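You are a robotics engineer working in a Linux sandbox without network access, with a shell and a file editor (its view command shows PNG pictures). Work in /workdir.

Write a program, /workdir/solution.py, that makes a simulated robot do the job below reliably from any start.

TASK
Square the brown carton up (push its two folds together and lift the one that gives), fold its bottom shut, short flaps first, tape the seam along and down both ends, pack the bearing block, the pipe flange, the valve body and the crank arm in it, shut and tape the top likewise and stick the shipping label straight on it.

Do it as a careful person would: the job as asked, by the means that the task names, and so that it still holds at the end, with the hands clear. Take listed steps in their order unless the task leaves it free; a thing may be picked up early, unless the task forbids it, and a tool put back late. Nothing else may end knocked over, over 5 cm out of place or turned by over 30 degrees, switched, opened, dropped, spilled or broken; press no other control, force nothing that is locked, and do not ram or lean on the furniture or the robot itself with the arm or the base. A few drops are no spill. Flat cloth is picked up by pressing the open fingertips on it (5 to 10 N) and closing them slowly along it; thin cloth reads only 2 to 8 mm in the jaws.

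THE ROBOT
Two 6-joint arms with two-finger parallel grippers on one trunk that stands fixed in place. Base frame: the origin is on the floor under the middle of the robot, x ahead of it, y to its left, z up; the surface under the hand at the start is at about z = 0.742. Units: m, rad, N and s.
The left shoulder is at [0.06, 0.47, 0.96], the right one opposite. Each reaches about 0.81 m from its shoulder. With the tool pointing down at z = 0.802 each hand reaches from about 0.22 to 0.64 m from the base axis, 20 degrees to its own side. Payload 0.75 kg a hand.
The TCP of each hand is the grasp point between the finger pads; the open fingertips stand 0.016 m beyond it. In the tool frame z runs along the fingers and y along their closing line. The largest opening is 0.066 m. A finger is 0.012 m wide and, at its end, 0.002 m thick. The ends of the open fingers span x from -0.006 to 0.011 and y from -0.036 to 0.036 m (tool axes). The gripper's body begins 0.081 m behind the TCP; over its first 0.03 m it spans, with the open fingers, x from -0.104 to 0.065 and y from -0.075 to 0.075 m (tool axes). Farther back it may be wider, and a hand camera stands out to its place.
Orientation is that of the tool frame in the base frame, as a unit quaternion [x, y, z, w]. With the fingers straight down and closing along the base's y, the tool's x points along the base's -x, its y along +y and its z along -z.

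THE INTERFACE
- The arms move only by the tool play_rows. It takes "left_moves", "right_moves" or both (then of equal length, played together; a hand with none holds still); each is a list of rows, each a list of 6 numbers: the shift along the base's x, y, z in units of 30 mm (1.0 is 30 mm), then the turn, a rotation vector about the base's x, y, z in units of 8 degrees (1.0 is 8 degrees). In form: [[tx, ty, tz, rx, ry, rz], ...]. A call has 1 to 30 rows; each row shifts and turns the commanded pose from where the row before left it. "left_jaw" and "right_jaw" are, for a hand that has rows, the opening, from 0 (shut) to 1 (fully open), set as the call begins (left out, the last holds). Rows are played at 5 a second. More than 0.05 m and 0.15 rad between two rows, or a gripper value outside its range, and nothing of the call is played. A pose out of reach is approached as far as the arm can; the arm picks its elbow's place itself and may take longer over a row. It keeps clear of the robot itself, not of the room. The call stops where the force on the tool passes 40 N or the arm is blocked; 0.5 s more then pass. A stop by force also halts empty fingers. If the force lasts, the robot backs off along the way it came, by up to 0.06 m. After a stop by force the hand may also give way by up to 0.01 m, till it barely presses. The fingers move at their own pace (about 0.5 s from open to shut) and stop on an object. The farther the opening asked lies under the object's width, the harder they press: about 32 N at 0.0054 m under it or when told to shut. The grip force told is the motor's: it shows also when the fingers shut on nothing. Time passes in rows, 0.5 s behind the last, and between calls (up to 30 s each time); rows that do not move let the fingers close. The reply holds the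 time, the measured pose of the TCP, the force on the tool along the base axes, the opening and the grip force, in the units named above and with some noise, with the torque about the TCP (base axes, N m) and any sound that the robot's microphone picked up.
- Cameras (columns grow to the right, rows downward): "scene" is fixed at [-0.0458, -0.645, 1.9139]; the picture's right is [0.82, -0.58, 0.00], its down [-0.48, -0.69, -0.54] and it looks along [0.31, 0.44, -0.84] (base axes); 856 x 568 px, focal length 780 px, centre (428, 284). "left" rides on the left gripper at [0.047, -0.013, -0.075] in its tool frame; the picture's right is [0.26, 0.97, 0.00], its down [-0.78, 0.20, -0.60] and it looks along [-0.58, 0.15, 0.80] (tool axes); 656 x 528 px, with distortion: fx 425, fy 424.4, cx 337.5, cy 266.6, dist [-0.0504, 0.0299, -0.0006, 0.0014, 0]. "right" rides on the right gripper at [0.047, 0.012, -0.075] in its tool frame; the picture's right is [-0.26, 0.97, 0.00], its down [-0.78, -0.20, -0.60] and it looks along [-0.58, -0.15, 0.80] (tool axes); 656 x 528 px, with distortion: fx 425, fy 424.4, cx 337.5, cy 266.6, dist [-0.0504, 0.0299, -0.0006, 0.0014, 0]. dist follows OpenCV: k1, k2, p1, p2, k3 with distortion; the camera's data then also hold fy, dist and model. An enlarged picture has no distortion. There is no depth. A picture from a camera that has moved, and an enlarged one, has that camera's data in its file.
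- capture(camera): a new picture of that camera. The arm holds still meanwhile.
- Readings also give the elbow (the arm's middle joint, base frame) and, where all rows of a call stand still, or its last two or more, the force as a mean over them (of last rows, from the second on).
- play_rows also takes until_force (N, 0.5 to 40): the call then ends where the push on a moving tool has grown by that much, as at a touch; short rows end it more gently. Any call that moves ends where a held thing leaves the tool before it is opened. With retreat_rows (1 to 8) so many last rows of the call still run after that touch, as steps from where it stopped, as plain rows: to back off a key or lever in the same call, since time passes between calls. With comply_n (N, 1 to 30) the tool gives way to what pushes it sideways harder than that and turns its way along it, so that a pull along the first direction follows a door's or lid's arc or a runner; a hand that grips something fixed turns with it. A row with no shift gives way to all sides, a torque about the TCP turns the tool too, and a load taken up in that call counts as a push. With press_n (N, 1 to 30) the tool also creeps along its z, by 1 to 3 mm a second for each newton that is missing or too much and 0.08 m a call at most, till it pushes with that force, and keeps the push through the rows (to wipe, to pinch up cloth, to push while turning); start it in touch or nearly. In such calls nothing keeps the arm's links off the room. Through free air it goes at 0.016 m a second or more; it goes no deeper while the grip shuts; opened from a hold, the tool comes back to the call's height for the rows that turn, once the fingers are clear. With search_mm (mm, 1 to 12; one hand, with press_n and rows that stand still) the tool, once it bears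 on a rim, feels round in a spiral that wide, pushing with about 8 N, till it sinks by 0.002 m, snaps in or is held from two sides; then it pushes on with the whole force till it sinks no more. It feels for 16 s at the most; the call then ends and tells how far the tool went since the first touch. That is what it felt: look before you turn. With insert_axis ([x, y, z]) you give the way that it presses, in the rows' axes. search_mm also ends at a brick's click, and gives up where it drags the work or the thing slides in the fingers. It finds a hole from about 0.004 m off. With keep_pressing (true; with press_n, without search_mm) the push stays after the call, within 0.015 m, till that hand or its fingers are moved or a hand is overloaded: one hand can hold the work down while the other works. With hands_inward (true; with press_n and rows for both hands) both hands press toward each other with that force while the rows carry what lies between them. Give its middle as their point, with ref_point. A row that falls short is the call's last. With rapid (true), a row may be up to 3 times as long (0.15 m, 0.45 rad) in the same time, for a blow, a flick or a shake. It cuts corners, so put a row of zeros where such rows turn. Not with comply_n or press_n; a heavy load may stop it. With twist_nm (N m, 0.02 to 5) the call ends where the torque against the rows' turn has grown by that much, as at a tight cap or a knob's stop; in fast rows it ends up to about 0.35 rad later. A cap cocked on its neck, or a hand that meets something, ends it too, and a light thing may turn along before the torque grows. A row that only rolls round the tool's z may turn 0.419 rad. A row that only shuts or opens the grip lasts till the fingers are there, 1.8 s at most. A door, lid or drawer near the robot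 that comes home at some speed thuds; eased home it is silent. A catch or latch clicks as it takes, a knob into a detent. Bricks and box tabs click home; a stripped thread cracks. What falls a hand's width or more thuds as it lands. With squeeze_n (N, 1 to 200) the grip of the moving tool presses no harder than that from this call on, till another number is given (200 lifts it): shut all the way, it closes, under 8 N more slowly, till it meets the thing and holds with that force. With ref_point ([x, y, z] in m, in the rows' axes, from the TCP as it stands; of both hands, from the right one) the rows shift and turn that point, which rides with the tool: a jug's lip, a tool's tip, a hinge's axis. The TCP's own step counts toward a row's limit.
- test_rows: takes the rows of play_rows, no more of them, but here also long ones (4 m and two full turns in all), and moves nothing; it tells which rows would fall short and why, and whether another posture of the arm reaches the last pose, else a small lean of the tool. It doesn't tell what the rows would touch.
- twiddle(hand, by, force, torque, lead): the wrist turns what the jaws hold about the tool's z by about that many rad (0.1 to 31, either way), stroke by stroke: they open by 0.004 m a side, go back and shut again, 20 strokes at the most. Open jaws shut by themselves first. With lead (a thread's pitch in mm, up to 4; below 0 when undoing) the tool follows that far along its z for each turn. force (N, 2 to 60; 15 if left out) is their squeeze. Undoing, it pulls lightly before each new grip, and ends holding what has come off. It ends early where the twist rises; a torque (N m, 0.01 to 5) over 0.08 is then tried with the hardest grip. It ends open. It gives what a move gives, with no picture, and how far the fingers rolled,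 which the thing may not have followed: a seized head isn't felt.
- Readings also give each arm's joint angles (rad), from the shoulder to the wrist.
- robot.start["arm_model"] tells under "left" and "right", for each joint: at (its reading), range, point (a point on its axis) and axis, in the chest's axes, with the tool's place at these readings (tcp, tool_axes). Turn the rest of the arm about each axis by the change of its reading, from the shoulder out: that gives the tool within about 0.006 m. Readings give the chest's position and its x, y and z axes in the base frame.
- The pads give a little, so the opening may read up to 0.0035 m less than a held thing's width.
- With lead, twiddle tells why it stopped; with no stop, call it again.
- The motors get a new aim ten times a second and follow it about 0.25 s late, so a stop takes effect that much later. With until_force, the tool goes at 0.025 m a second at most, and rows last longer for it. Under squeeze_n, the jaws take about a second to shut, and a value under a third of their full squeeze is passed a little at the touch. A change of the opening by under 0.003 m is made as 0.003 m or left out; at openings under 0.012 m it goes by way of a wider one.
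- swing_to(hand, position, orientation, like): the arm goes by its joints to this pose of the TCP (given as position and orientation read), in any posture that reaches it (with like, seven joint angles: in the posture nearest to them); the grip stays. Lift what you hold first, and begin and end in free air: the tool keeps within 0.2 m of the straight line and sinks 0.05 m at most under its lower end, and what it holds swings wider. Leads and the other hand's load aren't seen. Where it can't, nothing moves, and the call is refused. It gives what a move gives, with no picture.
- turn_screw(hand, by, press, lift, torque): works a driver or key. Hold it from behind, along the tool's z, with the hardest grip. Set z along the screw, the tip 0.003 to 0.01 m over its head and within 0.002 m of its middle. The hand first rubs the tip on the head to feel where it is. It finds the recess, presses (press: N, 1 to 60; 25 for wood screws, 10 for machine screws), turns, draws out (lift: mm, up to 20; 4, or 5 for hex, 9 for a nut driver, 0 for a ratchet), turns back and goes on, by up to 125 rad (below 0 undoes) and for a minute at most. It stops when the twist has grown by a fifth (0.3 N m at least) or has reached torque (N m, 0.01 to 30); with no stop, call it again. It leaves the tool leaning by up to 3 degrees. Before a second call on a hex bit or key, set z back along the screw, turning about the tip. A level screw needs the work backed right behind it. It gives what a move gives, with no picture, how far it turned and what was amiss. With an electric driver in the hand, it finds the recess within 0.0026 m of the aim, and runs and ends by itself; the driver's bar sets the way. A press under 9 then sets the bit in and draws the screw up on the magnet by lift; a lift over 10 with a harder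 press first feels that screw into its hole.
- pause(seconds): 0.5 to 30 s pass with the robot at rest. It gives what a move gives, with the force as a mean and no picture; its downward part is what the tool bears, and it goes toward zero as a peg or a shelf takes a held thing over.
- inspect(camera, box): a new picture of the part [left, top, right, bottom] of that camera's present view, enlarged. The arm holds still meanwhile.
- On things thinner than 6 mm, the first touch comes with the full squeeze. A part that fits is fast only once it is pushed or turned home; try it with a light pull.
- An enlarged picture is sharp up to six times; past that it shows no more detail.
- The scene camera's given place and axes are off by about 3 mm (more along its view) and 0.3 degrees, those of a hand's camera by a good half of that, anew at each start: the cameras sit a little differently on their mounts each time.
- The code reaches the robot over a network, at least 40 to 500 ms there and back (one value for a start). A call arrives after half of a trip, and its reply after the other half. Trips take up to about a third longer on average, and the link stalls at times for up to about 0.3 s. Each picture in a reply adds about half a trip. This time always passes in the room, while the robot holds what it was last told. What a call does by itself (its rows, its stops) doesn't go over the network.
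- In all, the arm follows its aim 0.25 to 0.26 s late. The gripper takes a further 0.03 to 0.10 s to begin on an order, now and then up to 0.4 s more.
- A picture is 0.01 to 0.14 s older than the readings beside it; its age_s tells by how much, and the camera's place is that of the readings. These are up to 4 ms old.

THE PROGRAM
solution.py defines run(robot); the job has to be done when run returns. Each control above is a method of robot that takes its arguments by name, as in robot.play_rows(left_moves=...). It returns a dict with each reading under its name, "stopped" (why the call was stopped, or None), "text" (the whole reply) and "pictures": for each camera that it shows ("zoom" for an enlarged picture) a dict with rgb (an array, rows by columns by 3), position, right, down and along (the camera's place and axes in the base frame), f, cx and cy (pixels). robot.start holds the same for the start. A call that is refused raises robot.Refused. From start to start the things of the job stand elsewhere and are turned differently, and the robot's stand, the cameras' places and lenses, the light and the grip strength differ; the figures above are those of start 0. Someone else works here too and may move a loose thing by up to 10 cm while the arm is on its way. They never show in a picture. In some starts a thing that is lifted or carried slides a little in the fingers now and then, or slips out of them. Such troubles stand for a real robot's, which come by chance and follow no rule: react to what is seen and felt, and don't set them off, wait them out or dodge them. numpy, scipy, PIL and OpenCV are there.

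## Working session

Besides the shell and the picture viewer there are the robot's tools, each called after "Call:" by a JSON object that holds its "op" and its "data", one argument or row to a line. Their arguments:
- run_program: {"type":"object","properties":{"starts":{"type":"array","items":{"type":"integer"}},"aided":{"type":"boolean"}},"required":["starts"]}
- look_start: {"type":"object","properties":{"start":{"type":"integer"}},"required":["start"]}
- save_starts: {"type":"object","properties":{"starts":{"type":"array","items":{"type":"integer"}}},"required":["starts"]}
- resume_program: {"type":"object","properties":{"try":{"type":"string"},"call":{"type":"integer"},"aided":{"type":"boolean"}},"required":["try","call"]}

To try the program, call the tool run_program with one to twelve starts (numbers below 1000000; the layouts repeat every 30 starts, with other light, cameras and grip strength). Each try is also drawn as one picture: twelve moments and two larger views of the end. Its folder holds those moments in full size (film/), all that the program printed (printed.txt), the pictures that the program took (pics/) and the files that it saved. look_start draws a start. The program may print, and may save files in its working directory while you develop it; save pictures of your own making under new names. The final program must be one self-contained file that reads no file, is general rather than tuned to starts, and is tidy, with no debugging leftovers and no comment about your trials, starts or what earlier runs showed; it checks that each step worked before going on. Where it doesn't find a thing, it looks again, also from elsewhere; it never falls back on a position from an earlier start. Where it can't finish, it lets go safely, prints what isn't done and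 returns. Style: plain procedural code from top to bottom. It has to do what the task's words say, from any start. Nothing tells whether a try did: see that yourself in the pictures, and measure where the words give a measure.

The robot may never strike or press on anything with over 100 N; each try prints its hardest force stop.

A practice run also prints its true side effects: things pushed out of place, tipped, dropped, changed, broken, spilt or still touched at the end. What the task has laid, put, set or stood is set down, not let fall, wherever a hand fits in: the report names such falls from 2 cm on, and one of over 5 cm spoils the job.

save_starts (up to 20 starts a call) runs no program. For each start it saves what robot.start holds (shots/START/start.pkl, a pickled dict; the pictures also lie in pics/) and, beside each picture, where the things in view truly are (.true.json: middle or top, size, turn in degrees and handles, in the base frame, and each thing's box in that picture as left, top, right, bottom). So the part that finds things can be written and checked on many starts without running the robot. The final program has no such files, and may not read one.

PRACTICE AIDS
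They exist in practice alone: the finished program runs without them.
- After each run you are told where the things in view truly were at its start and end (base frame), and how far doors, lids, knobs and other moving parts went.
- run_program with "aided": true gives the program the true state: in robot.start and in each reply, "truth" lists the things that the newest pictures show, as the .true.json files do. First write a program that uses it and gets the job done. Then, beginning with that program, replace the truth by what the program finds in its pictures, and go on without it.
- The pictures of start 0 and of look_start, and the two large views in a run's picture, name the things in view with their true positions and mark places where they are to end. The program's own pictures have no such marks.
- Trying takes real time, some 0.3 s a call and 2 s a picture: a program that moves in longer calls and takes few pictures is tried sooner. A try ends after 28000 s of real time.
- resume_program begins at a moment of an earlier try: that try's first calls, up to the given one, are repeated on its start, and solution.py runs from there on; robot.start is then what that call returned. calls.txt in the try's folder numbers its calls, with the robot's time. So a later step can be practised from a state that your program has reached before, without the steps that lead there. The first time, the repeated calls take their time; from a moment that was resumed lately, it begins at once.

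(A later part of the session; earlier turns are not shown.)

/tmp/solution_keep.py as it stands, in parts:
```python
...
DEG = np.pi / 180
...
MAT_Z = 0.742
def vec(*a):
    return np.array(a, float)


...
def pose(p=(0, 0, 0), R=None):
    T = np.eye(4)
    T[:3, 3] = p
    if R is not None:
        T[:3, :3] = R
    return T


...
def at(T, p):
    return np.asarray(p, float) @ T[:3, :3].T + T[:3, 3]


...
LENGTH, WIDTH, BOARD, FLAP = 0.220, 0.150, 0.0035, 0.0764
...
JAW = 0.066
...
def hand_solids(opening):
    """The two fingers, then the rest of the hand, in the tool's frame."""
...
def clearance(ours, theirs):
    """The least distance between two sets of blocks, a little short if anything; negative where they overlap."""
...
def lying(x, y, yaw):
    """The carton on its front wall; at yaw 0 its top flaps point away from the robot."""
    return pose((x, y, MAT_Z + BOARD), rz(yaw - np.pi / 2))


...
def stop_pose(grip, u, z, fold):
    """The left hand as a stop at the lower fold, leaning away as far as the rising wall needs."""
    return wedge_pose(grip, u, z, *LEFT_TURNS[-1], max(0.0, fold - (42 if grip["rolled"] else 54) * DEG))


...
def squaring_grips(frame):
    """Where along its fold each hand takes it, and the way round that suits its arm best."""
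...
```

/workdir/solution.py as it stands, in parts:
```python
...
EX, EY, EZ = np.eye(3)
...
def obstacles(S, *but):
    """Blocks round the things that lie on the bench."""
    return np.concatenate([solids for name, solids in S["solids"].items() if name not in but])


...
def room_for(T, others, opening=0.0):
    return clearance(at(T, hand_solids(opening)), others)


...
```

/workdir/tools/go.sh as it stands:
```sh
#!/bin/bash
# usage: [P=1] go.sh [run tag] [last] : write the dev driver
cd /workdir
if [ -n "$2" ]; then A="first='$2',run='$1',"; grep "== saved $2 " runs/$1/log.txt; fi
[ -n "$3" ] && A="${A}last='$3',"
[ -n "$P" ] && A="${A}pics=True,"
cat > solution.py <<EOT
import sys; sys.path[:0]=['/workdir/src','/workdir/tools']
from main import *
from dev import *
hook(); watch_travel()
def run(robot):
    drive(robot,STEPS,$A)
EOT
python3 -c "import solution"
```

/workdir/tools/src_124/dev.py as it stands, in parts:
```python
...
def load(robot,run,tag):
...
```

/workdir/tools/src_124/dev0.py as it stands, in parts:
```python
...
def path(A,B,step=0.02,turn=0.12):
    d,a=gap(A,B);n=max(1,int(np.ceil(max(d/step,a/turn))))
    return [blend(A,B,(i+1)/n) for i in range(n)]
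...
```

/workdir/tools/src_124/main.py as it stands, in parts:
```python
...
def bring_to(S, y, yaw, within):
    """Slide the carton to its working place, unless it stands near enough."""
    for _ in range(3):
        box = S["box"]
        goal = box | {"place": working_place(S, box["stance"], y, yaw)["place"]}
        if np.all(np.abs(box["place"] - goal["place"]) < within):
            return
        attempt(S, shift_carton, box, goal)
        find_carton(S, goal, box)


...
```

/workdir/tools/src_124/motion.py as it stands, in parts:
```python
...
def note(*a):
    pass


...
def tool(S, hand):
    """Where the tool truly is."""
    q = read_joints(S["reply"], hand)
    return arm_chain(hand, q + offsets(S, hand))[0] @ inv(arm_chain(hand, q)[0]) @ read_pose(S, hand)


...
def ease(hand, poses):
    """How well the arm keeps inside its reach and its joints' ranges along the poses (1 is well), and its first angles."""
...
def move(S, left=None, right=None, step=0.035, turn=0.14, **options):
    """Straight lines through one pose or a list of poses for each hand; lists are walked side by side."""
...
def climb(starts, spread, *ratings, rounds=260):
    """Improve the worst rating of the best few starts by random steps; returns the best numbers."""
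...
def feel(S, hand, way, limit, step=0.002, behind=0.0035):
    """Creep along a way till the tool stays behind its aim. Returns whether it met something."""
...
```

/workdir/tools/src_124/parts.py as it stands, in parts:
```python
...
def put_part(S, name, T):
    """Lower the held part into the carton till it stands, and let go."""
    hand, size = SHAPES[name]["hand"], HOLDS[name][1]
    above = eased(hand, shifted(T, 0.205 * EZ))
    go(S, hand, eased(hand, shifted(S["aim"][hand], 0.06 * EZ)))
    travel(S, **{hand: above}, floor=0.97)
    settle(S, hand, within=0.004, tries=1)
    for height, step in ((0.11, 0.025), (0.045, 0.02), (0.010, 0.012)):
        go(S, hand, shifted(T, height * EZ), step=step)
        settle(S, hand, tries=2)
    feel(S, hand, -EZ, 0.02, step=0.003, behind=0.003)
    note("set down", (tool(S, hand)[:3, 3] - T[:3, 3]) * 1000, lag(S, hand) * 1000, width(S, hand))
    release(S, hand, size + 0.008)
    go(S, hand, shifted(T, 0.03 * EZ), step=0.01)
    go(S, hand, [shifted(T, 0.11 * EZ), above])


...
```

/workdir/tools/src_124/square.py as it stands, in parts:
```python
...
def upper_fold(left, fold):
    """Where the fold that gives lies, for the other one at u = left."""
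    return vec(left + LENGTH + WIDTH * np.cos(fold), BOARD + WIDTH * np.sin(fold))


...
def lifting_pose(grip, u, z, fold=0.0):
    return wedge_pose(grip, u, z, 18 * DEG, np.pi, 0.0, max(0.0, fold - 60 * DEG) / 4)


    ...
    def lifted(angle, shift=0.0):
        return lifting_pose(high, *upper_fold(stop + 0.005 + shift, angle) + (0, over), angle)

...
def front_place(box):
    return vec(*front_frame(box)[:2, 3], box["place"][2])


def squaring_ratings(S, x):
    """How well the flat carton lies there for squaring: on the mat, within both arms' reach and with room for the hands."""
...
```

```bash
cd /workdir && cp tools/built_125.py solution.py && D=$(ls -d runs/127_start6002) && grep -h "^raise\|^raised\|STOP" $D/log.txt | cut -c1-220; ls $D
```

```text
raise 172.0 F [-7.5, 13.2, 1.7] q [45.0, 42.0, 84.0, -11.0, 47.0, 144.0] lag [2.0, -2.0, 3.0] [-0.0, -0.0, 0.0] room 31 None
raise 173.1 F [-7.4, 12.9, 1.4] q [46.0, 44.0, 80.0, -11.0, 49.0, 145.0] lag [1.0, -1.0, 3.0] [-0.0, 0.0, 1.0] room 31 None
raise 174.3 F [9.4, -6.1, -6.9] q [45.0, 43.0, 83.0, -6.0, 42.0, 143.0] lag [4.0, 1.0, 5.0] [-1.0, -0.0, 1.0] room 19 None
raise 175.6 F [8.5, -6.7, -7.6] q [45.0, 43.0, 86.0, 3.0, 34.0, 137.0] lag [4.0, 1.0, 4.0] [-1.0, 0.0, 1.0] room 4 None
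raise 176.7 F [6.2, -5.0, -5.9] q [44.0, 42.0, 88.0, 15.0, 26.0, 126.0] lag [5.0, 2.0, 3.0] [-0.0, -0.0, 1.0] room -6 None
raise 177.8 F [0.4, -0.6, 11.7] q [43.0, 42.0, 90.0, 34.0, 20.0, 109.0] lag [7.0, 9.0, -8.0] [0.0, 1.0, 2.0] room 1 None
raised [0.418, -0.083, 0.753] -91.0 5 lw=94
calls.txt
f_001.png
f_002.png
f_003.png
f_004.png
f_005.png
f_006.png
f_007.png
f_008.png
f_009.png
film
film.png
log.txt
pics
printed.txt
s_001_raised.png
solution.py
state_seen.pkl
state_square.pkl
```

View /workdir/runs/127_start6002/s_001_raised.png

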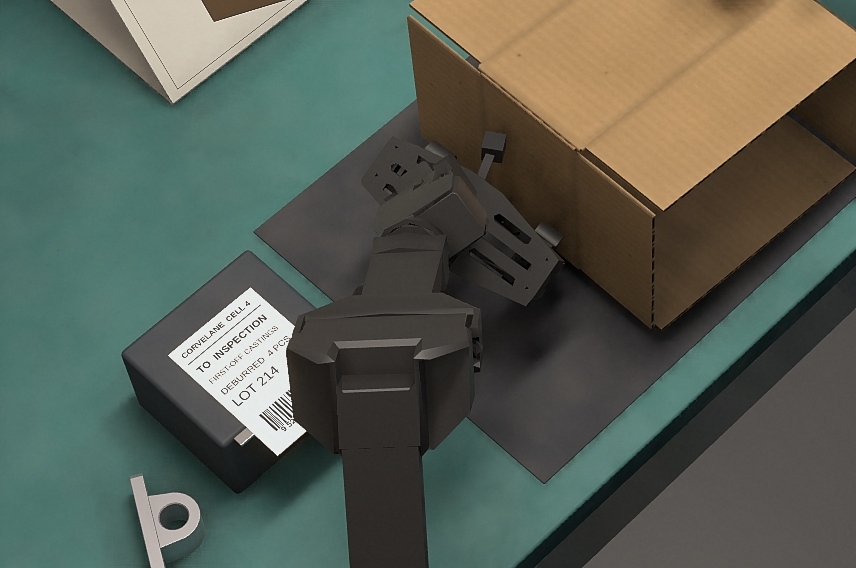

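```bash
cd /workdir && cat > /tmp/rw2.py <<'EOF'
import sys; sys.path[:0]=['/workdir/src','/workdir/tools']
from main import *
from dev import *
import glob
S=pickle.load(open('/workdir/runs/127_start6002/state_seen.pkl','rb'))
for n in ('label',): print(n,S['solids'][n].min(1).round(3),S['solids'][n].max(1).round(3))
EOF
python3 /tmp/rw2.py; grep -v "^fit\|^bear\|^odd" runs/127_start6002/log.txt | sed -n '/saved seen/,$p' | cut -c1-200 | head -30; sed -n '/^def raise_walls/,/^def overbend/p;/^def squaring_ratings/,/^def drag_flat/p' src/square.py
```

```text
label [[0.419 0.202 0.74 ]
 [0.395 0.225 0.812]] [[0.538 0.323 0.815]
 [0.419 0.301 0.816]]
== saved seen call 58 t 108.5
cpu 7.3
ratings [1.45, 1.42, 12.58, 1.55, 1.85, -0.07, 4.7, 2.62]
climbed 1.0656
drag [0.412, 0.0, 0.0873] [1.32, 1.42, 11.24, 3.65, 1.37, 1.11, 4.19, 1.26]
above [0.43, 0.025, 0.744] -90.0 0 
start [0.43, 0.025, 0.744] -90.0 0 
shares [0.94, 0.93]
carton is lying [0.4213, -0.0703] [3.2, 2.0] 0.94
dragged [0.414, 0.003, 0.744] -87.0 0 
ratings [1.38, 1.42, 11.58, 3.3, 1.5, 0.74, 4.19, 1.34]
mat [293.4727, -31.8067, -3.692]
glide [285.705, -29.5727, 5.4223] 5.508
glide [280.8179, -29.7542, 5.1783] 5.508
glide [275.2476, -29.6302, 5.3248] 5.508
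glide [270.0559, -29.397, 4.7198] 5.508
glide [265.1756, -28.7647, 4.8142] 5.508
glide [260.1819, -28.9637, 5.4625] 5.508
glide [255.5183, -29.6488, 6.1589] 5.508
glide [250.6303, -29.1898, 5.6539] 5.508
glide [247.8707, -28.9666, 5.0958] 5.508
lifted 0.0092 [0.8571, 17.9746, -0.4227] [-121.7242, 5.5612, 2.4119] [243.4401, -30.9317, 31.7751] -2.236 1.535
lifted [0.415, 0.016, 0.744] -89.0 0 lw=12
spun [0.418, 0.019, 0.744] -89.0 0 lw=14
38 [-131.0821, 4.3111, 0.8901] [209.8321, -27.9729, 98.8349] 0.004 0.0035
38 [0.419, 0.017, 0.744] -89.0 0 lw=41
raise 172.0 F [-7.5, 13.2, 1.7] q [45.0, 42.0, 84.0, -11.0, 47.0, 144.0] lag [2.0, -2.0, 3.0] [-0.0, -0.0, 0.0] room 31 None
raise 173.1 F [-7.4, 12.9, 1.4] q [46.0, 44.0, 80.0, -11.0, 49.0, 145.0] lag [1.0, -1.0, 3.0] [-0.0, 0.0, 1.0] room 31 None
raise 174.3 F [9.4, -6.1, -6.9] q [45.0, 43.0, 83.0, -6.0, 42.0, 143.0] lag [4.0, 1.0, 5.0] [-1.0, -0.0, 1.0] room 19 None
raise 175.6 F [8.5, -6.7, -7.6] q [45.0, 43.0, 86.0, 3.0, 34.0, 137.0] lag [4.0, 1.0, 4.0] [-1.0, 0.0, 1.0] room 4 None
def raise_walls(S, low, high, fold):
    """Go on pushing the folds together till the walls stand upright, shoving the carton clear of the left side's things."""
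    stop = wedge(S, low)[0]
    over = wedge(S, high)[2] - upper_fold(0, fold)[1]

    def lifted(angle, shift=0.0):
        return lifting_pose(high, *upper_fold(stop + 0.005 + shift, angle) + (0, over), angle)

    before = spare(S, low, high, fold)
    squeeze_folds(S, low, high, 38 * DEG, 6.0, 4.0)
    move(S, stop_pose(low, stop, 0.001, 0.0), [lifted(a) for a in np.linspace(fold, 38 * DEG, 4)[1:]], step=0.006)
    note("38", wedge(S, low) * 1000, wedge(S, high) * 1000, before, spare(S, low, high, 38 * DEG))
    peek(S, "38")
    if abs(spare(S, low, high, 38 * DEG) - before) > 0.009:
        squeeze_folds(S, low, high, fold, 3.0, 4.0)
        move(S, stop_pose(low, stop, 0.001, 0.0), lifted(fold), step=0.008)
        return False
    squeeze_folds(S, low, high, 84 * DEG, 4.0)
    steps = [(a * DEG, 0.095 * (a - 38) / 46) for a in np.linspace(38, 84, 7)[1:]]
    move(S, [stop_pose(low, stop + shift, 0.007, a) for a, shift in steps], [lifted(a, shift) for a, shift in steps], step=0.008)
    note("84", wedge(S, low) * 1000, wedge(S, high) * 1000)
    peek(S, "84")
    return True


def overbend(S, low, high):
def squaring_ratings(S, x):
    """How well the flat carton lies there for squaring: on the mat, within both arms' reach and with room for the hands."""
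    low, high = squaring_grips(lying(*x) @ pose((0, 0, -BOARD)))
    things, stop = obstacles(S), at(lying(*x), (-LENGTH / 2 - 0.007, low["v"], 0))
    return [ease("left", low["poses"])[0] / 0.55, ease("right", high["poses"])[0] / 0.7,
            *(MAT_SIZE / 2 - abs(stop[:2] - S["mat"])) / 0.012, (0.075 - abs(x[0] - S["mat"][0])) / 0.04,
            min(room_for(T, things, JAW) for T in (low["poses"][0], low["poses"][2], stop_pose(low, -0.117, 0.001, 0.0))) / 0.014,
            room_for(lifting_pose(high, 0.285, 0.0), things, JAW) / 0.010, clearance(flat_model(x)[0][1], things) / 0.012]


def drag_flat(S, start, goal):
```

```bash
cd /workdir && cat > /tmp/rw3.py <<'EOF'
import sys; sys.path[:0]=['/workdir/src','/workdir/tools']
from main import *
from dev import *
S=pickle.load(open('/workdir/runs/127_start6002/state_seen.pkl','rb'))
x=vec(0.414,0.003,3*DEG)
low,high=squaring_grips(lying(*x)@pose((0,0,-BOARD)))
H=hand_solids(JAW); O=S['solids']['label']
for stop in (-0.131,):
  for total,power in ((0.095,1),(0.11,1),(0.11,0.7),(0.12,1)):
    out=[]
    for a in np.linspace(38,84,7):
        T=stop_pose(low,stop+total*((a-38)/46)**power,0.007,a*DEG); W=at(T,H)
        c=np.array([[clearance(W[i:i+1],O[j:j+1]) for j in range(len(O))] for i in range(len(H))])
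        i,j=np.unravel_index(c.argmin(),c.shape)
        out.append('%d(h%d,o%d) brk z%d y%d'%(c.min()*1000,i,j,(W[6][:,2].min()-MAT_Z)*1000,W[6][:,1].max()*1000))
    print(stop,total,power,out[2:])
EOF
python3 /tmp/rw3.py; python3 - <<'EOF'
import glob,re,ast,numpy as np
v=[];w=[]
for f in sorted(glob.glob('/workdir/runs/11[578]_start*/log.txt')+glob.glob('/workdir/runs/124_start*/log.txt')):
    s=f.split('/')[3]
    for l in open(f):
        if re.match(r'38 \[-\d',l): v.append((ast.literal_eval(re.findall(r'\[.*?\]',l)[0])[0],s))
        if re.match(r'84 \[-?\d+\.\d{2,}, -?\d+\.\d+, -?\d+\.\d+\] \[',l): w.append((ast.literal_eval(re.findall(r'\[.*?\]',l)[0]),s))
print('stop at 38',np.percentile([a for a,_ in v],[0,10,50,90,100]).round(0))
print('z at 84',np.percentile([a[2] for a,_ in w],[0,10,50,90,100]).round(0),[(round(a[2]),s) for a,s in sorted(w,key=lambda r:-r[0][2])[:6]])
EOF
```

```text
-0.131 0.095 1 ['33(h6,o1) brk z107 y220', '21(h6,o1) brk z92 y223', '6(h6,o0) brk z74 y225', '-6(h6,o0) brk z55 y225', '-9(h6,o0) brk z35 y222']
-0.131 0.11 1 ['33(h6,o1) brk z107 y215', '24(h6,o0) brk z92 y215', '7(h6,o0) brk z74 y215', '5(h6,o0) brk z55 y213', '3(h6,o0) brk z35 y207']
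-0.131 0.11 0.7 ['38(h6,o0) brk z107 y201', '24(h6,o0) brk z92 y202', '13(h6,o0) brk z74 y206', '9(h6,o0) brk z55 y208', '3(h6,o0) brk z35 y207']
-0.131 0.12 1 ['34(h6,o1) brk z107 y212', '24(h6,o0) brk z92 y210', '11(h6,o0) brk z74 y209', '12(h6,o0) brk z55 y204', '12(h6,o0) brk z35 y197']
stop at 38 [-133. -131. -128. -125. -124.]
z at 84 [ 3.  4.  5.  7. 13.] [(13, '117_start136'), (9, '124_start1065'), (8, '115_start110'), (8, '124_start1052'), (8, '118_start135'), (7, '118_start141')]
```

```bash
cd /workdir
sed -n '/^def best_of/,/^def climb/p' src/motion.py
python3 - <<'EOF'
import re
p='/workdir/src/square.py'; s=open(p).read()
old=s[s.index('    steps = [(a * DEG, 0.095 * (a - 38) / 46)'):s.index('    note("84"')]
new='''    angles, shares = np.linspace(38, 84, 7)[1:] * DEG, np.linspace(0, 1, 7)[1:]
    for shove in (0.095, 0.105, 0.115, 0.125):
        stops = [stop_pose(low, stop + shove * share, 0.007, a) for a, share in zip(angles, shares)]
        if min(room_for(T, obstacles(S), JAW) for T in stops) > 0.01:
            break
    note("shove", shove, [round(room_for(T, obstacles(S), JAW) * 1000) for T in stops], ease("left", stops)[0])
    move(S, stops, [lifted(a, shove * share) for a, share in zip(angles, shares)], step=0.008)
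'''
open(p,'w').write(s.replace(old,new))
p='/workdir/src/parts.py'; s=open(p).read()
old='''    feel(S, hand, -EZ, 0.02, step=0.003, behind=0.003)
'''
new='''    for _ in range(3):
        feel(S, hand, -EZ, 0.02, step=0.003, behind=0.003)
        if tool(S, hand)[2, 3] < T[2, 3] + 0.004:
            break
'''
assert old in s
open(p,'w').write(s.replace(old,new))
EOF
cat > /tmp/rw4.py <<'EOF'
import sys; sys.path[:0]=['/workdir/src','/workdir/tools']
from main import *
from dev import *
import glob
for lay in range(30):
    fs=[f for f in sorted(glob.glob('/workdir/runs/1[012]*_start*/state_seen.pkl')) if int(f.split('start')[1].split('/')[0])%30==lay]
    if not fs: continue
    S=pickle.load(open(fs[-1],'rb'))
    x=front_place(S['box'])
    if min(squaring_ratings(S,x))<0.65:
        starts=[x]+[vec(a,b,y*DEG) for a in S['mat'][0]+vec(-.02,.02) for b in (-.03,0,.03) for y in (-5,5,15)]
        x=climb(starts,(.012,.012,.05),lambda p:squaring_ratings(S,p),rounds=70)
    low,high=squaring_grips(lying(*x)@pose((0,0,-BOARD)))
    out=[]
    for shove in (0.095,0.105,0.115,0.125):
        P=[stop_pose(low,-0.131+shove*(a-38)/46,0.007,a*DEG) for a in np.linspace(38,84,7)[1:]]
        R=[lifting_pose(high,*upper_fold(-0.126+shove,a*DEG),a*DEG) for a in (84,135)]
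        r=min(room_for(T,obstacles(S),JAW) for T in P)
        out.append('%d/%.2f/%.2f'%(r*1000,ease('left',P)[0],ease('right',R)[0]))
        if r>0.01: break
    if len(out)>1: print(lay,np.round(x,3),low['rolled'],out)
EOF
python3 /tmp/rw4.py
```

```text
def best_of(options, *ratings):
    """The option whose worst rating is the best, and that rating. Ties go to the earlier option."""
    best = (None, -np.inf)
    for option in options:
        score = 1.0
        for rating in ratings:
            score = min(score, rating(option))
            if score <= best[1]:
                break
        else:
            best = (option, score)
            if score >= 0.95:
                break
    return best


def climb(starts, spread, *ratings, rounds=260):
2 [0.412 0.    0.087] False ['-7/0.72/1.00', '0/0.72/1.00', '9/0.71/1.00', '16/0.71/1.00']
3 [ 0.452  0.03  -0.087] False ['5/0.99/1.00', '14/0.99/1.00']
7 [0.464 0.    0.262] False ['0/0.59/1.00', '6/0.59/1.00', '14/0.59/1.00']
14 [ 0.407  0.048 -0.08 ] False ['-2/0.84/0.99', '6/0.84/0.99', '13/0.84/0.99']
16 [ 0.358  0.046 -0.216] False ['-14/0.81/0.95', '-6/0.80/0.93', '2/0.79/0.91', '10/0.78/0.90']
17 [ 0.421  0.033 -0.223] False ['0/0.99/0.99', '8/0.99/0.99', '16/0.99/0.99']
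19 [ 0.421  0.03  -0.087] False ['7/0.93/0.99', '15/0.93/1.00']
21 [ 0.478 -0.008  0.281] False ['-8/0.58/1.00', '0/0.58/1.00', '8/0.58/1.00', '15/0.58/1.00']
22 [0.42  0.03  0.026] False ['7/0.80/1.00', '16/0.81/1.00']
25 [ 0.502  0.    -0.087] False ['-3/0.83/1.00', '1/0.79/1.00', '10/0.75/1.00']
26 [0.456 0.    0.087] False ['-3/0.87/1.00', '5/0.86/1.00', '12/0.86/1.00']
27 [0.476 0.077 0.153] False ['-19/0.91/0.88', '-10/0.93/0.98', '-2/0.95/1.00', '5/0.95/1.00']
```

```bash
cd /workdir && sed -i 's/for shove in (0.095, 0.105, 0.115, 0.125):/for shove in np.arange(0.095, 0.14, 0.01):/' src/square.py && tools/go.sh "" "" tape1 && cat solution.py
```

```text
import sys; sys.path[:0]=['/workdir/src','/workdir/tools']
from main import *
from dev import *
hook(); watch_travel()
def run(robot):
    drive(robot,STEPS,last='tape1',)
```

Call:
{"op": "run_program", "data": {
  "starts": [6002,6007,6013,6016,6021,6025,6027],
  "aided": true
}}

```text
start 6002: the program ran to its end; ended at 611 s after 341 calls; force stops 0; side effects: none; picture: runs/128_start6002/film.png
truly, at the start (base frame, m): brown carton middle [0.43, 0.025, 0.744], turned -90.0 degrees; bearing block middle [0.435, 0.369, 0.754], turned -28.0 degrees; brown carton inside top [0.385, 0.025, 0.82], turned -90.0 degrees; pipe flange middle [0.273, -0.281, 0.757], turned -61.0 degrees; valve body middle [0.286, 0.367, 0.757], turned -24.0 degrees; crank arm middle [0.311, -0.532, 0.752], turned -16.0 degrees; shipping label middle [0.45, 0.26, 0.815], turned -90.0 degrees; label feeder middle [0.476, 0.26, 0.777], turned -90.0 degrees; brown carton left wall middle [0.43, 0.06, 0.75], turned to 2.0 degrees (shut 90.0, open 0.0); brown carton left bottom flap middle [0.345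, 0.06, 0.75], turned to 0.0 degrees (shut 90.0, open 0.0); brown carton left top flap middle [0.515, 0.06, 0.75], turned to 0.0 degrees (shut 90.0, open 0.0); brown carton front bottom flap middle [0.341, 0.025, 0.744], turned to 0.0 degrees (shut 90.0, open 0.0); brown carton back bottom flap middle [0.341, -0.125, 0.753], turned to 0.0 degrees (shut 90.0, open 0.0); brown carton front top flap middle [0.519, 0.025, 0.744], turned to 0.0 degrees (shut 90.0, open 0.0); brown carton back wall middle [0.43, -0.125, 0.753], turned to 178.0 degrees (shut 90.0, open 0.0); brown carton back top flap middle [0.519, -0.125, 0.753], turned to 0.0 degrees (shut 90.0, open 0.0)
truly, at the end (base frame, m): brown carton middle [0.402, 0.004, 0.868], turned 152.0 degrees; bearing block middle [0.435, 0.369, 0.754], turned -28.0 degrees; brown carton inside top [0.367, -0.064, 0.913], turned 152.0 degrees; pipe flange middle [0.273, -0.281, 0.757], turned -61.0 degrees; valve body middle [0.286, 0.367, 0.757], turned -24.0 degrees; crank arm middle [0.311, -0.532, 0.752], turned -16.0 degrees; shipping label middle [0.45, 0.26, 0.815], turned -90.0 degrees; brown carton right bottom flap middle [0.298, -0.029, 0.915], turned to 90.1 degrees (shut 90.0, open 0.0); brown carton right wall middle [0.265, -0.01, 0.868], turned to 87.4 degrees (shut 90.0, open 0.0); brown carton back bottom flap middle [0.343, -0.095, 0.919], turned to 90.1 degrees (shut 90.0, open 0.0); brown carton front bottom flap middle [0.385, -0.029, 0.919], turned to 90.3 degrees (shut 90.0, open 0.0); brown carton right top flap middle [0.265, -0.01, 0.784], turned to -0.0 degrees (shut 90.0, open 0.0); brown carton back wall middle [0.325, -0.128, 0.868], turned to 92.6 degrees (shut 90.0, open 0.0); brown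 carton left bottom flap middle [0.43, -0.095, 0.915], turned to 90.0 degrees (shut 90.0, open 0.0); brown carton back top flap middle [0.325, -0.128, 0.78], turned to 1.4 degrees (shut 90.0, open 0.0); brown carton front top flap middle [0.402, 0.004, 0.78], turned to 0.1 degrees (shut 90.0, open 0.0)
truly, parts that move: brown carton left wall turns from 90 (shut) to 0 (open) degrees: 2 at the start, 2 to 135 on the way, 87.4 at the end; brown carton left bottom flap turns from 90 (shut) to 0 (open) degrees: 0 at the start, 0 to 142.6 on the way, 90 at the end; brown carton left top flap turns from 90 (shut) to 0 (open) degrees: 0 at the start, 0 to 0 on the way, -0 at the end; brown carton front bottom flap turns from 90 (shut) to 0 (open) degrees: 0 at the start, 0 to 90.3 on the way, 90.3 at the end; brown carton back bottom flap turns from 90 (shut) to 0 (open) degrees: 0 at the start, 0 to 90.3 on the way, 90.1 at the end; brown carton front top flap turns from 90 (shut) to 0 (open) degrees: 0 at the start, -1.8 to 2.7 on the way, 0.1 at the end; brown carton back wall turns from 90 (shut) to 0 (open) degrees: 178 at the start, 45 to 178 on the way, 92.6 at the end; brown carton back top flap turns from 90 (shut) to 0 (open) degrees: 0 at the start, 0 to 2.8 on the way, 1.4 at the end

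start 6007: the program ran to its end; ended at 628 s after 382 calls; force stops 0; side effects: none; picture: runs/128_start6007/film.png
truly, at the start (base frame, m): brown carton middle [0.488, 0.025, 0.744], turned -101.0 degrees; bearing block middle [0.414, 0.215, 0.754], turned -1.0 degrees; brown carton inside top [0.444, 0.034, 0.82], turned -101.0 degrees; pipe flange middle [0.358, -0.292, 0.757], turned 63.0 degrees; valve body middle [0.463, 0.406, 0.757], turned 124.0 degrees; crank arm middle [0.371, -0.409, 0.752], turned -62.0 degrees; shipping label middle [0.511, 0.274, 0.815], turned -88.0 degrees; brown carton back bottom flap middle [0.373, -0.106, 0.753], turned to 0.0 degrees (shut 90.0, open 0.0); brown carton right bottom flap middle [0.371, -0.141, 0.746], turned to -0.0 degrees (shut 90.0, open 0.0); brown carton back wall middle [0.46, -0.122, 0.753], turned to 178.0 degrees (shut 90.0, open 0.0); brown carton right wall middle [0.454, -0.157, 0.746], turned to 2.0 degrees (shut 90.0, open 0.0); brown carton front bottom flap middle [0.401, 0.042, 0.744], turned to 0.0 degrees (shut 90.0, open 0.0); brown carton left bottom flap middle [0.411, 0.076, 0.75], turned to 0.0 degrees (shut 90.0, open 0.0); brown carton left wall middle [0.495, 0.06, 0.75], turned to 2.0 degrees (shut 90.0, open 0.0); label feeder middle [0.537, 0.275, 0.777], turned -88.0 degrees; brown carton back top flap middle [0.548, -0.138, 0.753], turned to 0.0 degrees (shut 90.0, open 0.0)
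truly, at the end (base frame, m): brown carton middle [0.459, 0.002, 0.868], turned 152.0 degrees; bearing block middle [0.414, 0.215, 0.754], turned -1.0 degrees; brown carton inside top [0.423, -0.066, 0.913], turned 152.0 degrees; pipe flange middle [0.356, -0.299, 0.757], turned 63.0 degrees; valve body middle [0.463, 0.406, 0.757], turned 124.0 degrees; crank arm middle [0.371, -0.409, 0.752], turned -62.0 degrees; shipping label middle [0.511, 0.274, 0.815], turned -88.0 degrees; brown carton right bottom flap middle [0.354, -0.031, 0.915], turned to 90.9 degrees (shut 90.0, open 0.0); brown carton right wall middle [0.321, -0.011, 0.868], turned to 87.4 degrees (shut 90.0, open 0.0); brown carton back bottom flap middle [0.399, -0.097, 0.919], turned to 90.1 degrees (shut 90.0, open 0.0); brown carton front bottom flap middle [0.441, -0.032, 0.919], turned to 90.3 degrees (shut 90.0, open 0.0); brown carton right top flap middle [0.321, -0.011, 0.784], turned to -0.0 degrees (shut 90.0, open 0.0); brown carton back wall middle [0.38, -0.131, 0.868], turned to 92.6 degrees (shut 90.0, open 0.0); brown carton left bottom flap middle [0.485, -0.098, 0.915], turned to 90.2 degrees (shut 90.0, open 0.0); brown carton back top flap middle [0.381, -0.13, 0.78], turned to 1.5 degrees (shut 90.0, open 0.0); brown carton front top flap middle [0.459, 0.001, 0.78], turned to 1.5 degrees (shut 90.0, open 0.0)
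truly, parts that move: brown carton back bottom flap turns from 90 (shut) to 0 (open) degrees: 0 at the start, 0 to 90.3 on the way, 90.1 at the end; brown carton right bottom flap turns from 90 (shut) to 0 (open) degrees: -0 at the start, -0 to 149.4 on the way, 90.9 at the end; brown carton back wall turns from 90 (shut) to 0 (open) degrees: 178 at the start, 45 to 178 on the way, 92.6 at the end; brown carton right wall turns from 90 (shut) to 0 (open) degrees: 2 at the start, 2 to 135 on the way, 87.4 at the end; brown carton front bottom flap turns from 90 (shut) to 0 (open) degrees: 0 at the start, 0 to 90.3 on the way, 90.3 at the end; brown carton left bottom flap turns from 90 (shut) to 0 (open) degrees: 0 at the start, 0 to 145.8 on the way, 90.2 at the end; brown carton left wall turns from 90 (shut) to 0 (open) degrees: 2 at the start, 2 to 135 on the way, 87.4 at the end; brown carton back top flap turns from 90 (shut) to 0 (open) degrees: 0 at the start, 0 to 5.7 on the way, 1.5 at the end

start 6013: the program ran to its end; ended at 601 s after 387 calls; force stops 0; side effects: none; picture: runs/128_start6013/film.png
truly, at the start (base frame, m): brown carton middle [0.485, -0.017, 0.744], turned -87.0 degrees; bearing block middle [0.376, 0.285, 0.754], turned -28.0 degrees; brown carton inside top [0.441, -0.02, 0.82], turned -87.0 degrees; pipe flange middle [0.339, -0.277, 0.756], turned -151.0 degrees; valve body middle [0.38, 0.376, 0.757], turned 23.0 degrees; crank arm middle [0.335, -0.408, 0.752], turned -86.0 degrees; shipping label middle [0.492, 0.327, 0.815], turned -78.0 degrees; brown carton back bottom flap middle [0.406, -0.172, 0.753], turned to 0.0 degrees (shut 90.0, open 0.0); brown carton front bottom flap middle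 [0.397, -0.023, 0.744], turned to 0.0 degrees (shut 90.0, open 0.0); brown carton left bottom flap middle [0.398, 0.013, 0.75], turned to 0.0 degrees (shut 90.0, open 0.0); brown carton back wall middle [0.494, -0.167, 0.753], turned to 178.0 degrees (shut 90.0, open 0.0); label feeder middle [0.518, 0.332, 0.777], turned -78.0 degrees; brown carton left wall middle [0.483, 0.018, 0.75], turned to 2.0 degrees (shut 90.0, open 0.0); brown carton back top flap middle [0.583, -0.161, 0.753], turned to 0.0 degrees (shut 90.0, open 0.0); brown carton left top flap middle [0.568, 0.023, 0.75], turned to 0.0 degrees (shut 90.0, open 0.0); brown carton front top flap middle [0.574, -0.012, 0.744], turned to 0.0 degrees (shut 90.0, open 0.0)
truly, at the end (base frame, m): brown carton middle [0.452, 0.018, 0.868], turned 152.0 degrees; bearing block middle [0.376, 0.285, 0.754], turned -28.0 degrees; brown carton inside top [0.416, -0.05, 0.913], turned 152.0 degrees; pipe flange middle [0.339, -0.277, 0.756], turned -151.0 degrees; valve body middle [0.38, 0.376, 0.757], turned 23.0 degrees; crank arm middle [0.335, -0.408, 0.752], turned -86.0 degrees; shipping label middle [0.492, 0.327, 0.815], turned -78.0 degrees; brown carton right bottom flap middle [0.347, -0.015, 0.913], turned to 92.9 degrees (shut 90.0, open 0.0); brown carton right wall middle [0.314, 0.004, 0.868], turned to 87.5 degrees (shut 90.0, open 0.0); brown carton back bottom flap middle [0.392, -0.081, 0.919], turned to 90.1 degrees (shut 90.0, open 0.0); brown carton front bottom flap middle [0.434, -0.016, 0.919], turned to 90.3 degrees (shut 90.0, open 0.0); brown carton right top flap middle [0.314, 0.005, 0.784], turned to 0.0 degrees (shut 90.0, open 0.0); brown carton back wall middle [0.374, -0.114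, 0.868], turned to 92.5 degrees (shut 90.0, open 0.0); brown carton back top flap middle [0.374, -0.114, 0.78], turned to 1.5 degrees (shut 90.0, open 0.0); brown carton front top flap middle [0.452, 0.018, 0.78], turned to 0.1 degrees (shut 90.0, open 0.0); brown carton left wall middle [0.511, -0.101, 0.868], turned to 87.5 degrees (shut 90.0, open 0.0)
truly, parts that move: brown carton back bottom flap turns from 90 (shut) to 0 (open) degrees: 0 at the start, -0.3 to 90.4 on the way, 90.1 at the end; brown carton front bottom flap turns from 90 (shut) to 0 (open) degrees: 0 at the start, -0.1 to 90.3 on the way, 90.3 at the end; brown carton left bottom flap turns from 90 (shut) to 0 (open) degrees: 0 at the start, 0 to 146 on the way, 90 at the end; brown carton back wall turns from 90 (shut) to 0 (open) degrees: 178 at the start, 45 to 178 on the way, 92.5 at the end; brown carton left wall turns from 90 (shut) to 0 (open) degrees: 2 at the start, 2 to 135 on the way, 87.5 at the end; brown carton back top flap turns from 90 (shut) to 0 (open) degrees: 0 at the start, -0.4 to 3 on the way, 1.5 at the end; brown carton left top flap turns from 90 (shut) to 0 (open) degrees: 0 at the start, 0 to 0 on the way, -0 at the end; brown carton front top flap turns from 90 (shut) to 0 (open) degrees: 0 at the start, -1.7 to 1.8 on the way, 0.1 at the end

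start 6016: the program ran to its end; ended at 655 s after 361 calls; force stops 0; side effects: none; picture: runs/128_start6016/film.png
truly, at the start (base frame, m): brown carton middle [0.36, 0.046, 0.744], turned -102.0 degrees; bearing block middle [0.302, 0.283, 0.754], turned -49.0 degrees; brown carton inside top [0.316, 0.056, 0.82], turned -102.0 degrees; pipe flange middle [0.276, -0.316, 0.756], turned -85.0 degrees; valve body middle [0.324, 0.41, 0.757], turned -42.0 degrees; crank arm middle [0.26, -0.444, 0.752], turned 130.0 degrees; shipping label middle [0.424, 0.296, 0.815], turned -86.0 degrees; brown carton back wall middle [0.328, -0.1, 0.753], turned to 178.0 degrees (shut 90.0, open 0.0); brown carton back top flap middle [0.415, -0.119, 0.753], turned to 0.0 degrees (shut 90.0, open 0.0); brown carton back bottom flap middle [0.242, -0.081, 0.753], turned to 0.0 degrees (shut 90.0, open 0.0); brown carton front top flap middle [0.447, 0.028, 0.744], turned to 0.0 degrees (shut 90.0, open 0.0); brown carton left wall middle [0.367, 0.081, 0.75], turned to 2.0 degrees (shut 90.0, open 0.0); label feeder middle [0.45, 0.298, 0.777], turned -86.0 degrees; brown carton front bottom flap middle [0.273, 0.065, 0.744], turned to 0.0 degrees (shut 90.0, open 0.0); brown carton left top flap middle [0.45, 0.063, 0.75], turned to 0.0 degrees (shut 90.0, open 0.0); brown carton left bottom flap middle [0.284, 0.099, 0.75], turned to 0.0 degrees (shut 90.0, open 0.0)
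truly, at the end (base frame, m): brown carton middle [0.42, 0.021, 0.868], turned 154.0 degrees; bearing block middle [0.302, 0.283, 0.754], turned -49.0 degrees; brown carton inside top [0.386, -0.048, 0.913], turned 154.0 degrees; pipe flange middle [0.276, -0.316, 0.756], turned -85.0 degrees; valve body middle [0.324, 0.41, 0.757], turned -42.0 degrees; crank arm middle [0.26, -0.444, 0.752], turned 130.0 degrees; shipping label middle [0.424, 0.296, 0.815], turned -86.0 degrees; brown carton right bottom flap middle [0.316, -0.015, 0.915], turned to 90.1 degrees (shut 90.0, open 0.0); brown carton right wall middle [0.283, 0.003, 0.868], turned to 87.4 degrees (shut 90.0, open 0.0); brown carton back bottom flap middle [0.363, -0.08, 0.919], turned to 89.8 degrees (shut 90.0, open 0.0); brown carton front bottom flap middle [0.403, -0.014, 0.919], turned to 90.3 degrees (shut 90.0, open 0.0); brown carton right top flap middle [0.283, 0.003, 0.784], turned to 0.0 degrees (shut 90.0, open 0.0); brown carton back wall middle [0.346, -0.114, 0.868], turned to 92.6 degrees (shut 90.0, open 0.0); red tape gun middle [0.475, -0.356, 0.769], turned 31.0 degrees; brown carton back top flap middle [0.347, -0.113, 0.78], turned to 1.6 degrees (shut 90.0, open 0.0); brown carton front top flap middle [0.42, 0.021, 0.78], turned to 0.0 degrees (shut 90.0, open 0.0)
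truly, parts that move: brown carton back wall turns from 90 (shut) to 0 (open) degrees: 178 at the start, 45 to 178 on the way, 92.6 at the end; brown carton back top flap turns from 90 (shut) to 0 (open) degrees: 0 at the start, 0 to 3.4 on the way, 1.6 at the end; brown carton back bottom flap turns from 90 (shut) to 0 (open) degrees: 0 at the start, -1.3 to 90.3 on the way, 89.8 at the end; brown carton front top flap turns from 90 (shut) to 0 (open) degrees: 0 at the start, -1.6 to 2.3 on the way, 0 at the end; brown carton left wall turns from 90 (shut) to 0 (open) degrees: 2 at the start, 2 to 135 on the way, 87.4 at the end; brown carton front bottom flap turns from 90 (shut) to 0 (open) degrees: 0 at the start, -2 to 90.3 on the way, 90.3 at the end; brown carton left top flap turns from 90 (shut) to 0 (open) degrees: 0 at the start, 0 to 0 on the way, -0 at the end; brown carton left bottom flap turns from 90 (shut) to 0 (open) degrees: 0 at the start, 0 to 147.4 on the way, 90.2 at the end

start 6021: the program ran to its end; ended at 647 s after 388 calls; force stops 0; side effects: none; picture: runs/128_start6021/film.png
truly, at the start (base frame, m): brown carton middle [0.503, 0.02, 0.744], turned -105.0 degrees; bearing block middle [0.384, 0.289, 0.754], turned -172.0 degrees; brown carton inside top [0.46, 0.032, 0.82], turned -105.0 degrees; pipe flange middle [0.362, -0.301, 0.756], turned -126.0 degrees; valve body middle [0.484, 0.417, 0.757], turned 72.0 degrees; crank arm middle [0.373, -0.415, 0.752], turned -101.0 degrees; shipping label middle [0.496, 0.261, 0.815], turned -78.0 degrees; brown carton back bottom flap middle [0.378, -0.102, 0.753], turned to 0.0 degrees (shut 90.0, open 0.0); brown carton back wall middle [0.464,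 -0.124, 0.753], turned to 178.0 degrees (shut 90.0, open 0.0); brown carton front bottom flap middle [0.417, 0.043, 0.744], turned to 0.0 degrees (shut 90.0, open 0.0); brown carton left bottom flap middle [0.43, 0.076, 0.75], turned to 0.0 degrees (shut 90.0, open 0.0); brown carton back top flap middle [0.55, -0.147, 0.753], turned to 0.0 degrees (shut 90.0, open 0.0); brown carton left wall middle [0.512, 0.054, 0.75], turned to 2.0 degrees (shut 90.0, open 0.0); brown carton front top flap middle [0.588, -0.003, 0.744], turned to 0.0 degrees (shut 90.0, open 0.0); label feeder middle [0.522, 0.267, 0.777], turned -78.0 degrees; brown carton left top flap middle [0.594, 0.032, 0.75], turned to 0.0 degrees (shut 90.0, open 0.0)
truly, at the end (base frame, m): brown carton middle [0.453, 0.004, 0.868], turned 151.0 degrees; bearing block middle [0.384, 0.289, 0.754], turned -172.0 degrees; brown carton inside top [0.415, -0.063, 0.913], turned 151.0 degrees; pipe flange middle [0.36, -0.302, 0.756], turned -123.0 degrees; valve body middle [0.484, 0.417, 0.757], turned 72.0 degrees; crank arm middle [0.373, -0.415, 0.752], turned -101.0 degrees; shipping label middle [0.496, 0.261, 0.815], turned -78.0 degrees; brown carton right bottom flap middle [0.347, -0.027, 0.915], turned to 90.0 degrees (shut 90.0, open 0.0); brown carton right wall middle [0.315, -0.007, 0.868], turned to 87.5 degrees (shut 90.0, open 0.0); brown carton back bottom flap middle [0.391, -0.094, 0.919], turned to 90.0 degrees (shut 90.0, open 0.0); brown carton front bottom flap middle [0.434, -0.029, 0.919], turned to 90.3 degrees (shut 90.0, open 0.0); brown carton right top flap middle [0.315, -0.007, 0.784], turned to 0.0 degrees (shut 90.0, open 0.0); brown carton back wall middle [0.373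, -0.127, 0.868], turned to 92.5 degrees (shut 90.0, open 0.0); brown carton left bottom flap middle [0.478, -0.096, 0.915], turned to 90.0 degrees (shut 90.0, open 0.0); brown carton back top flap middle [0.373, -0.126, 0.78], turned to 1.4 degrees (shut 90.0, open 0.0); brown carton front top flap middle [0.452, 0.004, 0.78], turned to 0.1 degrees (shut 90.0, open 0.0)
truly, parts that move: brown carton back bottom flap turns from 90 (shut) to 0 (open) degrees: 0 at the start, -0.8 to 90.3 on the way, 90 at the end; brown carton back wall turns from 90 (shut) to 0 (open) degrees: 178 at the start, 45 to 178 on the way, 92.5 at the end; brown carton front bottom flap turns from 90 (shut) to 0 (open) degrees: 0 at the start, -0.5 to 90.3 on the way, 90.3 at the end; brown carton left bottom flap turns from 90 (shut) to 0 (open) degrees: 0 at the start, 0 to 148.7 on the way, 90 at the end; brown carton back top flap turns from 90 (shut) to 0 (open) degrees: 0 at the start, -0.4 to 3.2 on the way, 1.4 at the end; brown carton left wall turns from 90 (shut) to 0 (open) degrees: 2 at the start, 2 to 135 on the way, 87.5 at the end; brown carton front top flap turns from 90 (shut) to 0 (open) degrees: 0 at the start, -1.1 to 1.8 on the way, 0.1 at the end; brown carton left top flap turns from 90 (shut) to 0 (open) degrees: 0 at the start, 0 to 0 on the way, 0 at the end

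start 6025: the program ran to its end; ended at 699 s after 337 calls; force stops 0; side effects: none; picture: runs/128_start6025/film.png
truly, at the start (base frame, m): brown carton middle [0.479, 0.001, 0.744], turned -112.0 degrees; bearing block middle [0.445, 0.236, 0.754], turned 96.0 degrees; brown carton inside top [0.437, 0.018, 0.82], turned -112.0 degrees; pipe flange middle [0.337, -0.276, 0.757], turned -30.0 degrees; valve body middle [0.386, 0.436, 0.757], turned 145.0 degrees; crank arm middle [0.349, -0.431, 0.752], turned -71.0 degrees; shipping label middle [0.58, 0.254, 0.815], turned -91.0 degrees; brown carton back wall middle [0.423, -0.138, 0.753], turned to 178.0 degrees (shut 90.0, open 0.0); brown carton back bottom flap middle [0.341, -0.105, 0.753], turned to 0.0 degrees (shut 90.0, open 0.0); brown carton left bottom flap middle [0.413, 0.065, 0.75], turned to 0.0 degrees (shut 90.0, open 0.0); brown carton back top flap middle [0.506, -0.171, 0.753], turned to 0.0 degrees (shut 90.0, open 0.0); brown carton front bottom flap middle [0.396, 0.034, 0.744], turned to 0.0 degrees (shut 90.0, open 0.0); brown carton left wall middle [0.492, 0.034, 0.75], turned to 2.0 degrees (shut 90.0, open 0.0); label feeder middle [0.606, 0.253, 0.777], turned -91.0 degrees; brown carton front top flap middle [0.561, -0.031, 0.744], turned to 0.0 degrees (shut 90.0, open 0.0); brown carton left top flap middle [0.571, 0.003, 0.75], turned to 0.0 degrees (shut 90.0, open 0.0)
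truly, at the end (base frame, m): brown carton middle [0.453, 0.005, 0.868], turned 151.0 degrees; bearing block middle [0.445, 0.236, 0.754], turned 96.0 degrees; brown carton inside top [0.416, -0.062, 0.913], turned 151.0 degrees; pipe flange middle [0.337, -0.276, 0.757], turned -30.0 degrees; valve body middle [0.386, 0.436, 0.757], turned 145.0 degrees; crank arm middle [0.349, -0.431, 0.752], turned -71.0 degrees; shipping label middle [0.58, 0.254, 0.815], turned -91.0 degrees; brown carton right bottom flap middle [0.348, -0.026, 0.915], turned to 90.1 degrees (shut 90.0, open 0.0); brown carton right wall middle [0.315, -0.007, 0.868], turned to 87.4 degrees (shut 90.0, open 0.0); brown carton back bottom flap middle [0.392, -0.093, 0.919], turned to 90.1 degrees (shut 90.0, open 0.0); brown carton front bottom flap middle [0.435, -0.028, 0.919], turned to 90.3 degrees (shut 90.0, open 0.0); brown carton right top flap middle [0.316, -0.007, 0.784], turned to -0.0 degrees (shut 90.0, open 0.0); brown carton back wall middle [0.373, -0.126, 0.868], turned to 92.6 degrees (shut 90.0, open 0.0); brown carton back top flap middle [0.374, -0.126, 0.78], turned to 0.8 degrees (shut 90.0, open 0.0); brown carton front top flap middle [0.453, 0.005, 0.78], turned to 0.3 degrees (shut 90.0, open 0.0); brown carton left wall middle [0.511, -0.115, 0.868], turned to 87.4 degrees (shut 90.0, open 0.0)
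truly, parts that move: brown carton back wall turns from 90 (shut) to 0 (open) degrees: 178 at the start, 45 to 178 on the way, 92.6 at the end; brown carton back bottom flap turns from 90 (shut) to 0 (open) degrees: 0 at the start, -1.8 to 90.3 on the way, 90.1 at the end; brown carton left bottom flap turns from 90 (shut) to 0 (open) degrees: 0 at the start, 0 to 148.5 on the way, 90.2 at the end; brown carton back top flap turns from 90 (shut) to 0 (open) degrees: 0 at the start, -0.1 to 1.7 on the way, 0.8 at the end; brown carton front bottom flap turns from 90 (shut) to 0 (open) degrees: 0 at the start, 0 to 90.3 on the way, 90.3 at the end; brown carton left wall turns from 90 (shut) to 0 (open) degrees: 2 at the start, 2 to 135 on the way, 87.4 at the end; brown carton front top flap turns from 90 (shut) to 0 (open) degrees: 0 at the start, -1.5 to 2.4 on the way, 0.3 at the end; brown carton left top flap turns from 90 (shut) to 0 (open) degrees: 0 at the start, 0 to 0 on the way, -0 at the end

start 6027: the program ran to its end; ended at 562 s after 333 calls; force stops 0; side effects: none; picture: runs/128_start6027/film.png
truly, at the start (base frame, m): brown carton middle [0.474, 0.079, 0.744], turned -81.0 degrees; bearing block middle [0.392, 0.278, 0.754], turned 165.0 degrees; brown carton inside top [0.43, 0.072, 0.82], turned -81.0 degrees; pipe flange middle [0.403, -0.336, 0.756], turned -175.0 degrees; valve body middle [0.373, 0.424, 0.757], turned -136.0 degrees; crank arm middle [0.518, -0.498, 0.752], turned -121.0 degrees; shipping label middle [0.512, 0.334, 0.815], turned -81.0 degrees; brown carton left bottom flap middle [0.385, 0.1, 0.75], turned to 0.0 degrees (shut 90.0, open 0.0); brown carton back bottom flap middle [0.409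, -0.083, 0.753], turned to 0.0 degrees (shut 90.0, open 0.0); brown carton left wall middle [0.468, 0.113, 0.75], turned to 2.0 degrees (shut 90.0, open 0.0); brown carton front bottom flap middle [0.386, 0.065, 0.744], turned to 0.0 degrees (shut 90.0, open 0.0); brown carton back wall middle [0.497, -0.07, 0.753], turned to 178.0 degrees (shut 90.0, open 0.0); brown carton left top flap middle [0.552, 0.126, 0.75], turned to 0.0 degrees (shut 90.0, open 0.0); label feeder middle [0.538, 0.339, 0.777], turned -81.0 degrees; brown carton front top flap middle [0.562, 0.092, 0.744], turned to 0.0 degrees (shut 90.0, open 0.0); brown carton back top flap middle [0.585, -0.056, 0.753], turned to 0.0 degrees (shut 90.0, open 0.0)
truly, at the end (base frame, m): brown carton middle [0.449, 0.013, 0.868], turned 150.0 degrees; bearing block middle [0.392, 0.278, 0.754], turned 165.0 degrees; brown carton inside top [0.411, -0.053, 0.913], turned 150.0 degrees; pipe flange middle [0.403, -0.336, 0.756], turned -175.0 degrees; valve body middle [0.373, 0.424, 0.757], turned -136.0 degrees; crank arm middle [0.518, -0.498, 0.752], turned -121.0 degrees; shipping label middle [0.512, 0.334, 0.815], turned -81.0 degrees; brown carton right bottom flap middle [0.344, -0.016, 0.915], turned to 90.0 degrees (shut 90.0, open 0.0); brown carton right wall middle [0.311, 0.004, 0.868], turned to 87.5 degrees (shut 90.0, open 0.0); brown carton back bottom flap middle [0.386, -0.084, 0.919], turned to 90.1 degrees (shut 90.0, open 0.0); brown carton front bottom flap middle [0.43, -0.02, 0.919], turned to 90.3 degrees (shut 90.0, open 0.0); brown carton right top flap middle [0.311, 0.004, 0.784], turned to 0.0 degrees (shut 90.0, open 0.0); brown carton back wall middle [0.367, -0.117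, 0.868], turned to 92.5 degrees (shut 90.0, open 0.0); brown carton back top flap middle [0.367, -0.116, 0.78], turned to 0.3 degrees (shut 90.0, open 0.0); brown carton front top flap middle [0.449, 0.012, 0.78], turned to 1.4 degrees (shut 90.0, open 0.0); brown carton left wall middle [0.505, -0.108, 0.868], turned to 87.5 degrees (shut 90.0, open 0.0)
truly, parts that move: brown carton left bottom flap turns from 90 (shut) to 0 (open) degrees: 0 at the start, 0 to 146.4 on the way, 90 at the end; brown carton back bottom flap turns from 90 (shut) to 0 (open) degrees: 0 at the start, -1.5 to 90.4 on the way, 90.1 at the end; brown carton left wall turns from 90 (shut) to 0 (open) degrees: 2 at the start, 2 to 135 on the way, 87.5 at the end; brown carton front bottom flap turns from 90 (shut) to 0 (open) degrees: 0 at the start, -2.5 to 90.3 on the way, 90.3 at the end; brown carton back wall turns from 90 (shut) to 0 (open) degrees: 178 at the start, 45 to 178 on the way, 92.5 at the end; brown carton left top flap turns from 90 (shut) to 0 (open) degrees: 0 at the start, 0 to 0 on the way, -0 at the end; brown carton front top flap turns from 90 (shut) to 0 (open) degrees: 0 at the start, -0.2 to 3.2 on the way, 1.4 at the end; brown carton back top flap turns from 90 (shut) to 0 (open) degrees: 0 at the start, -0.7 to 2.7 on the way, 0.3 at the end
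```

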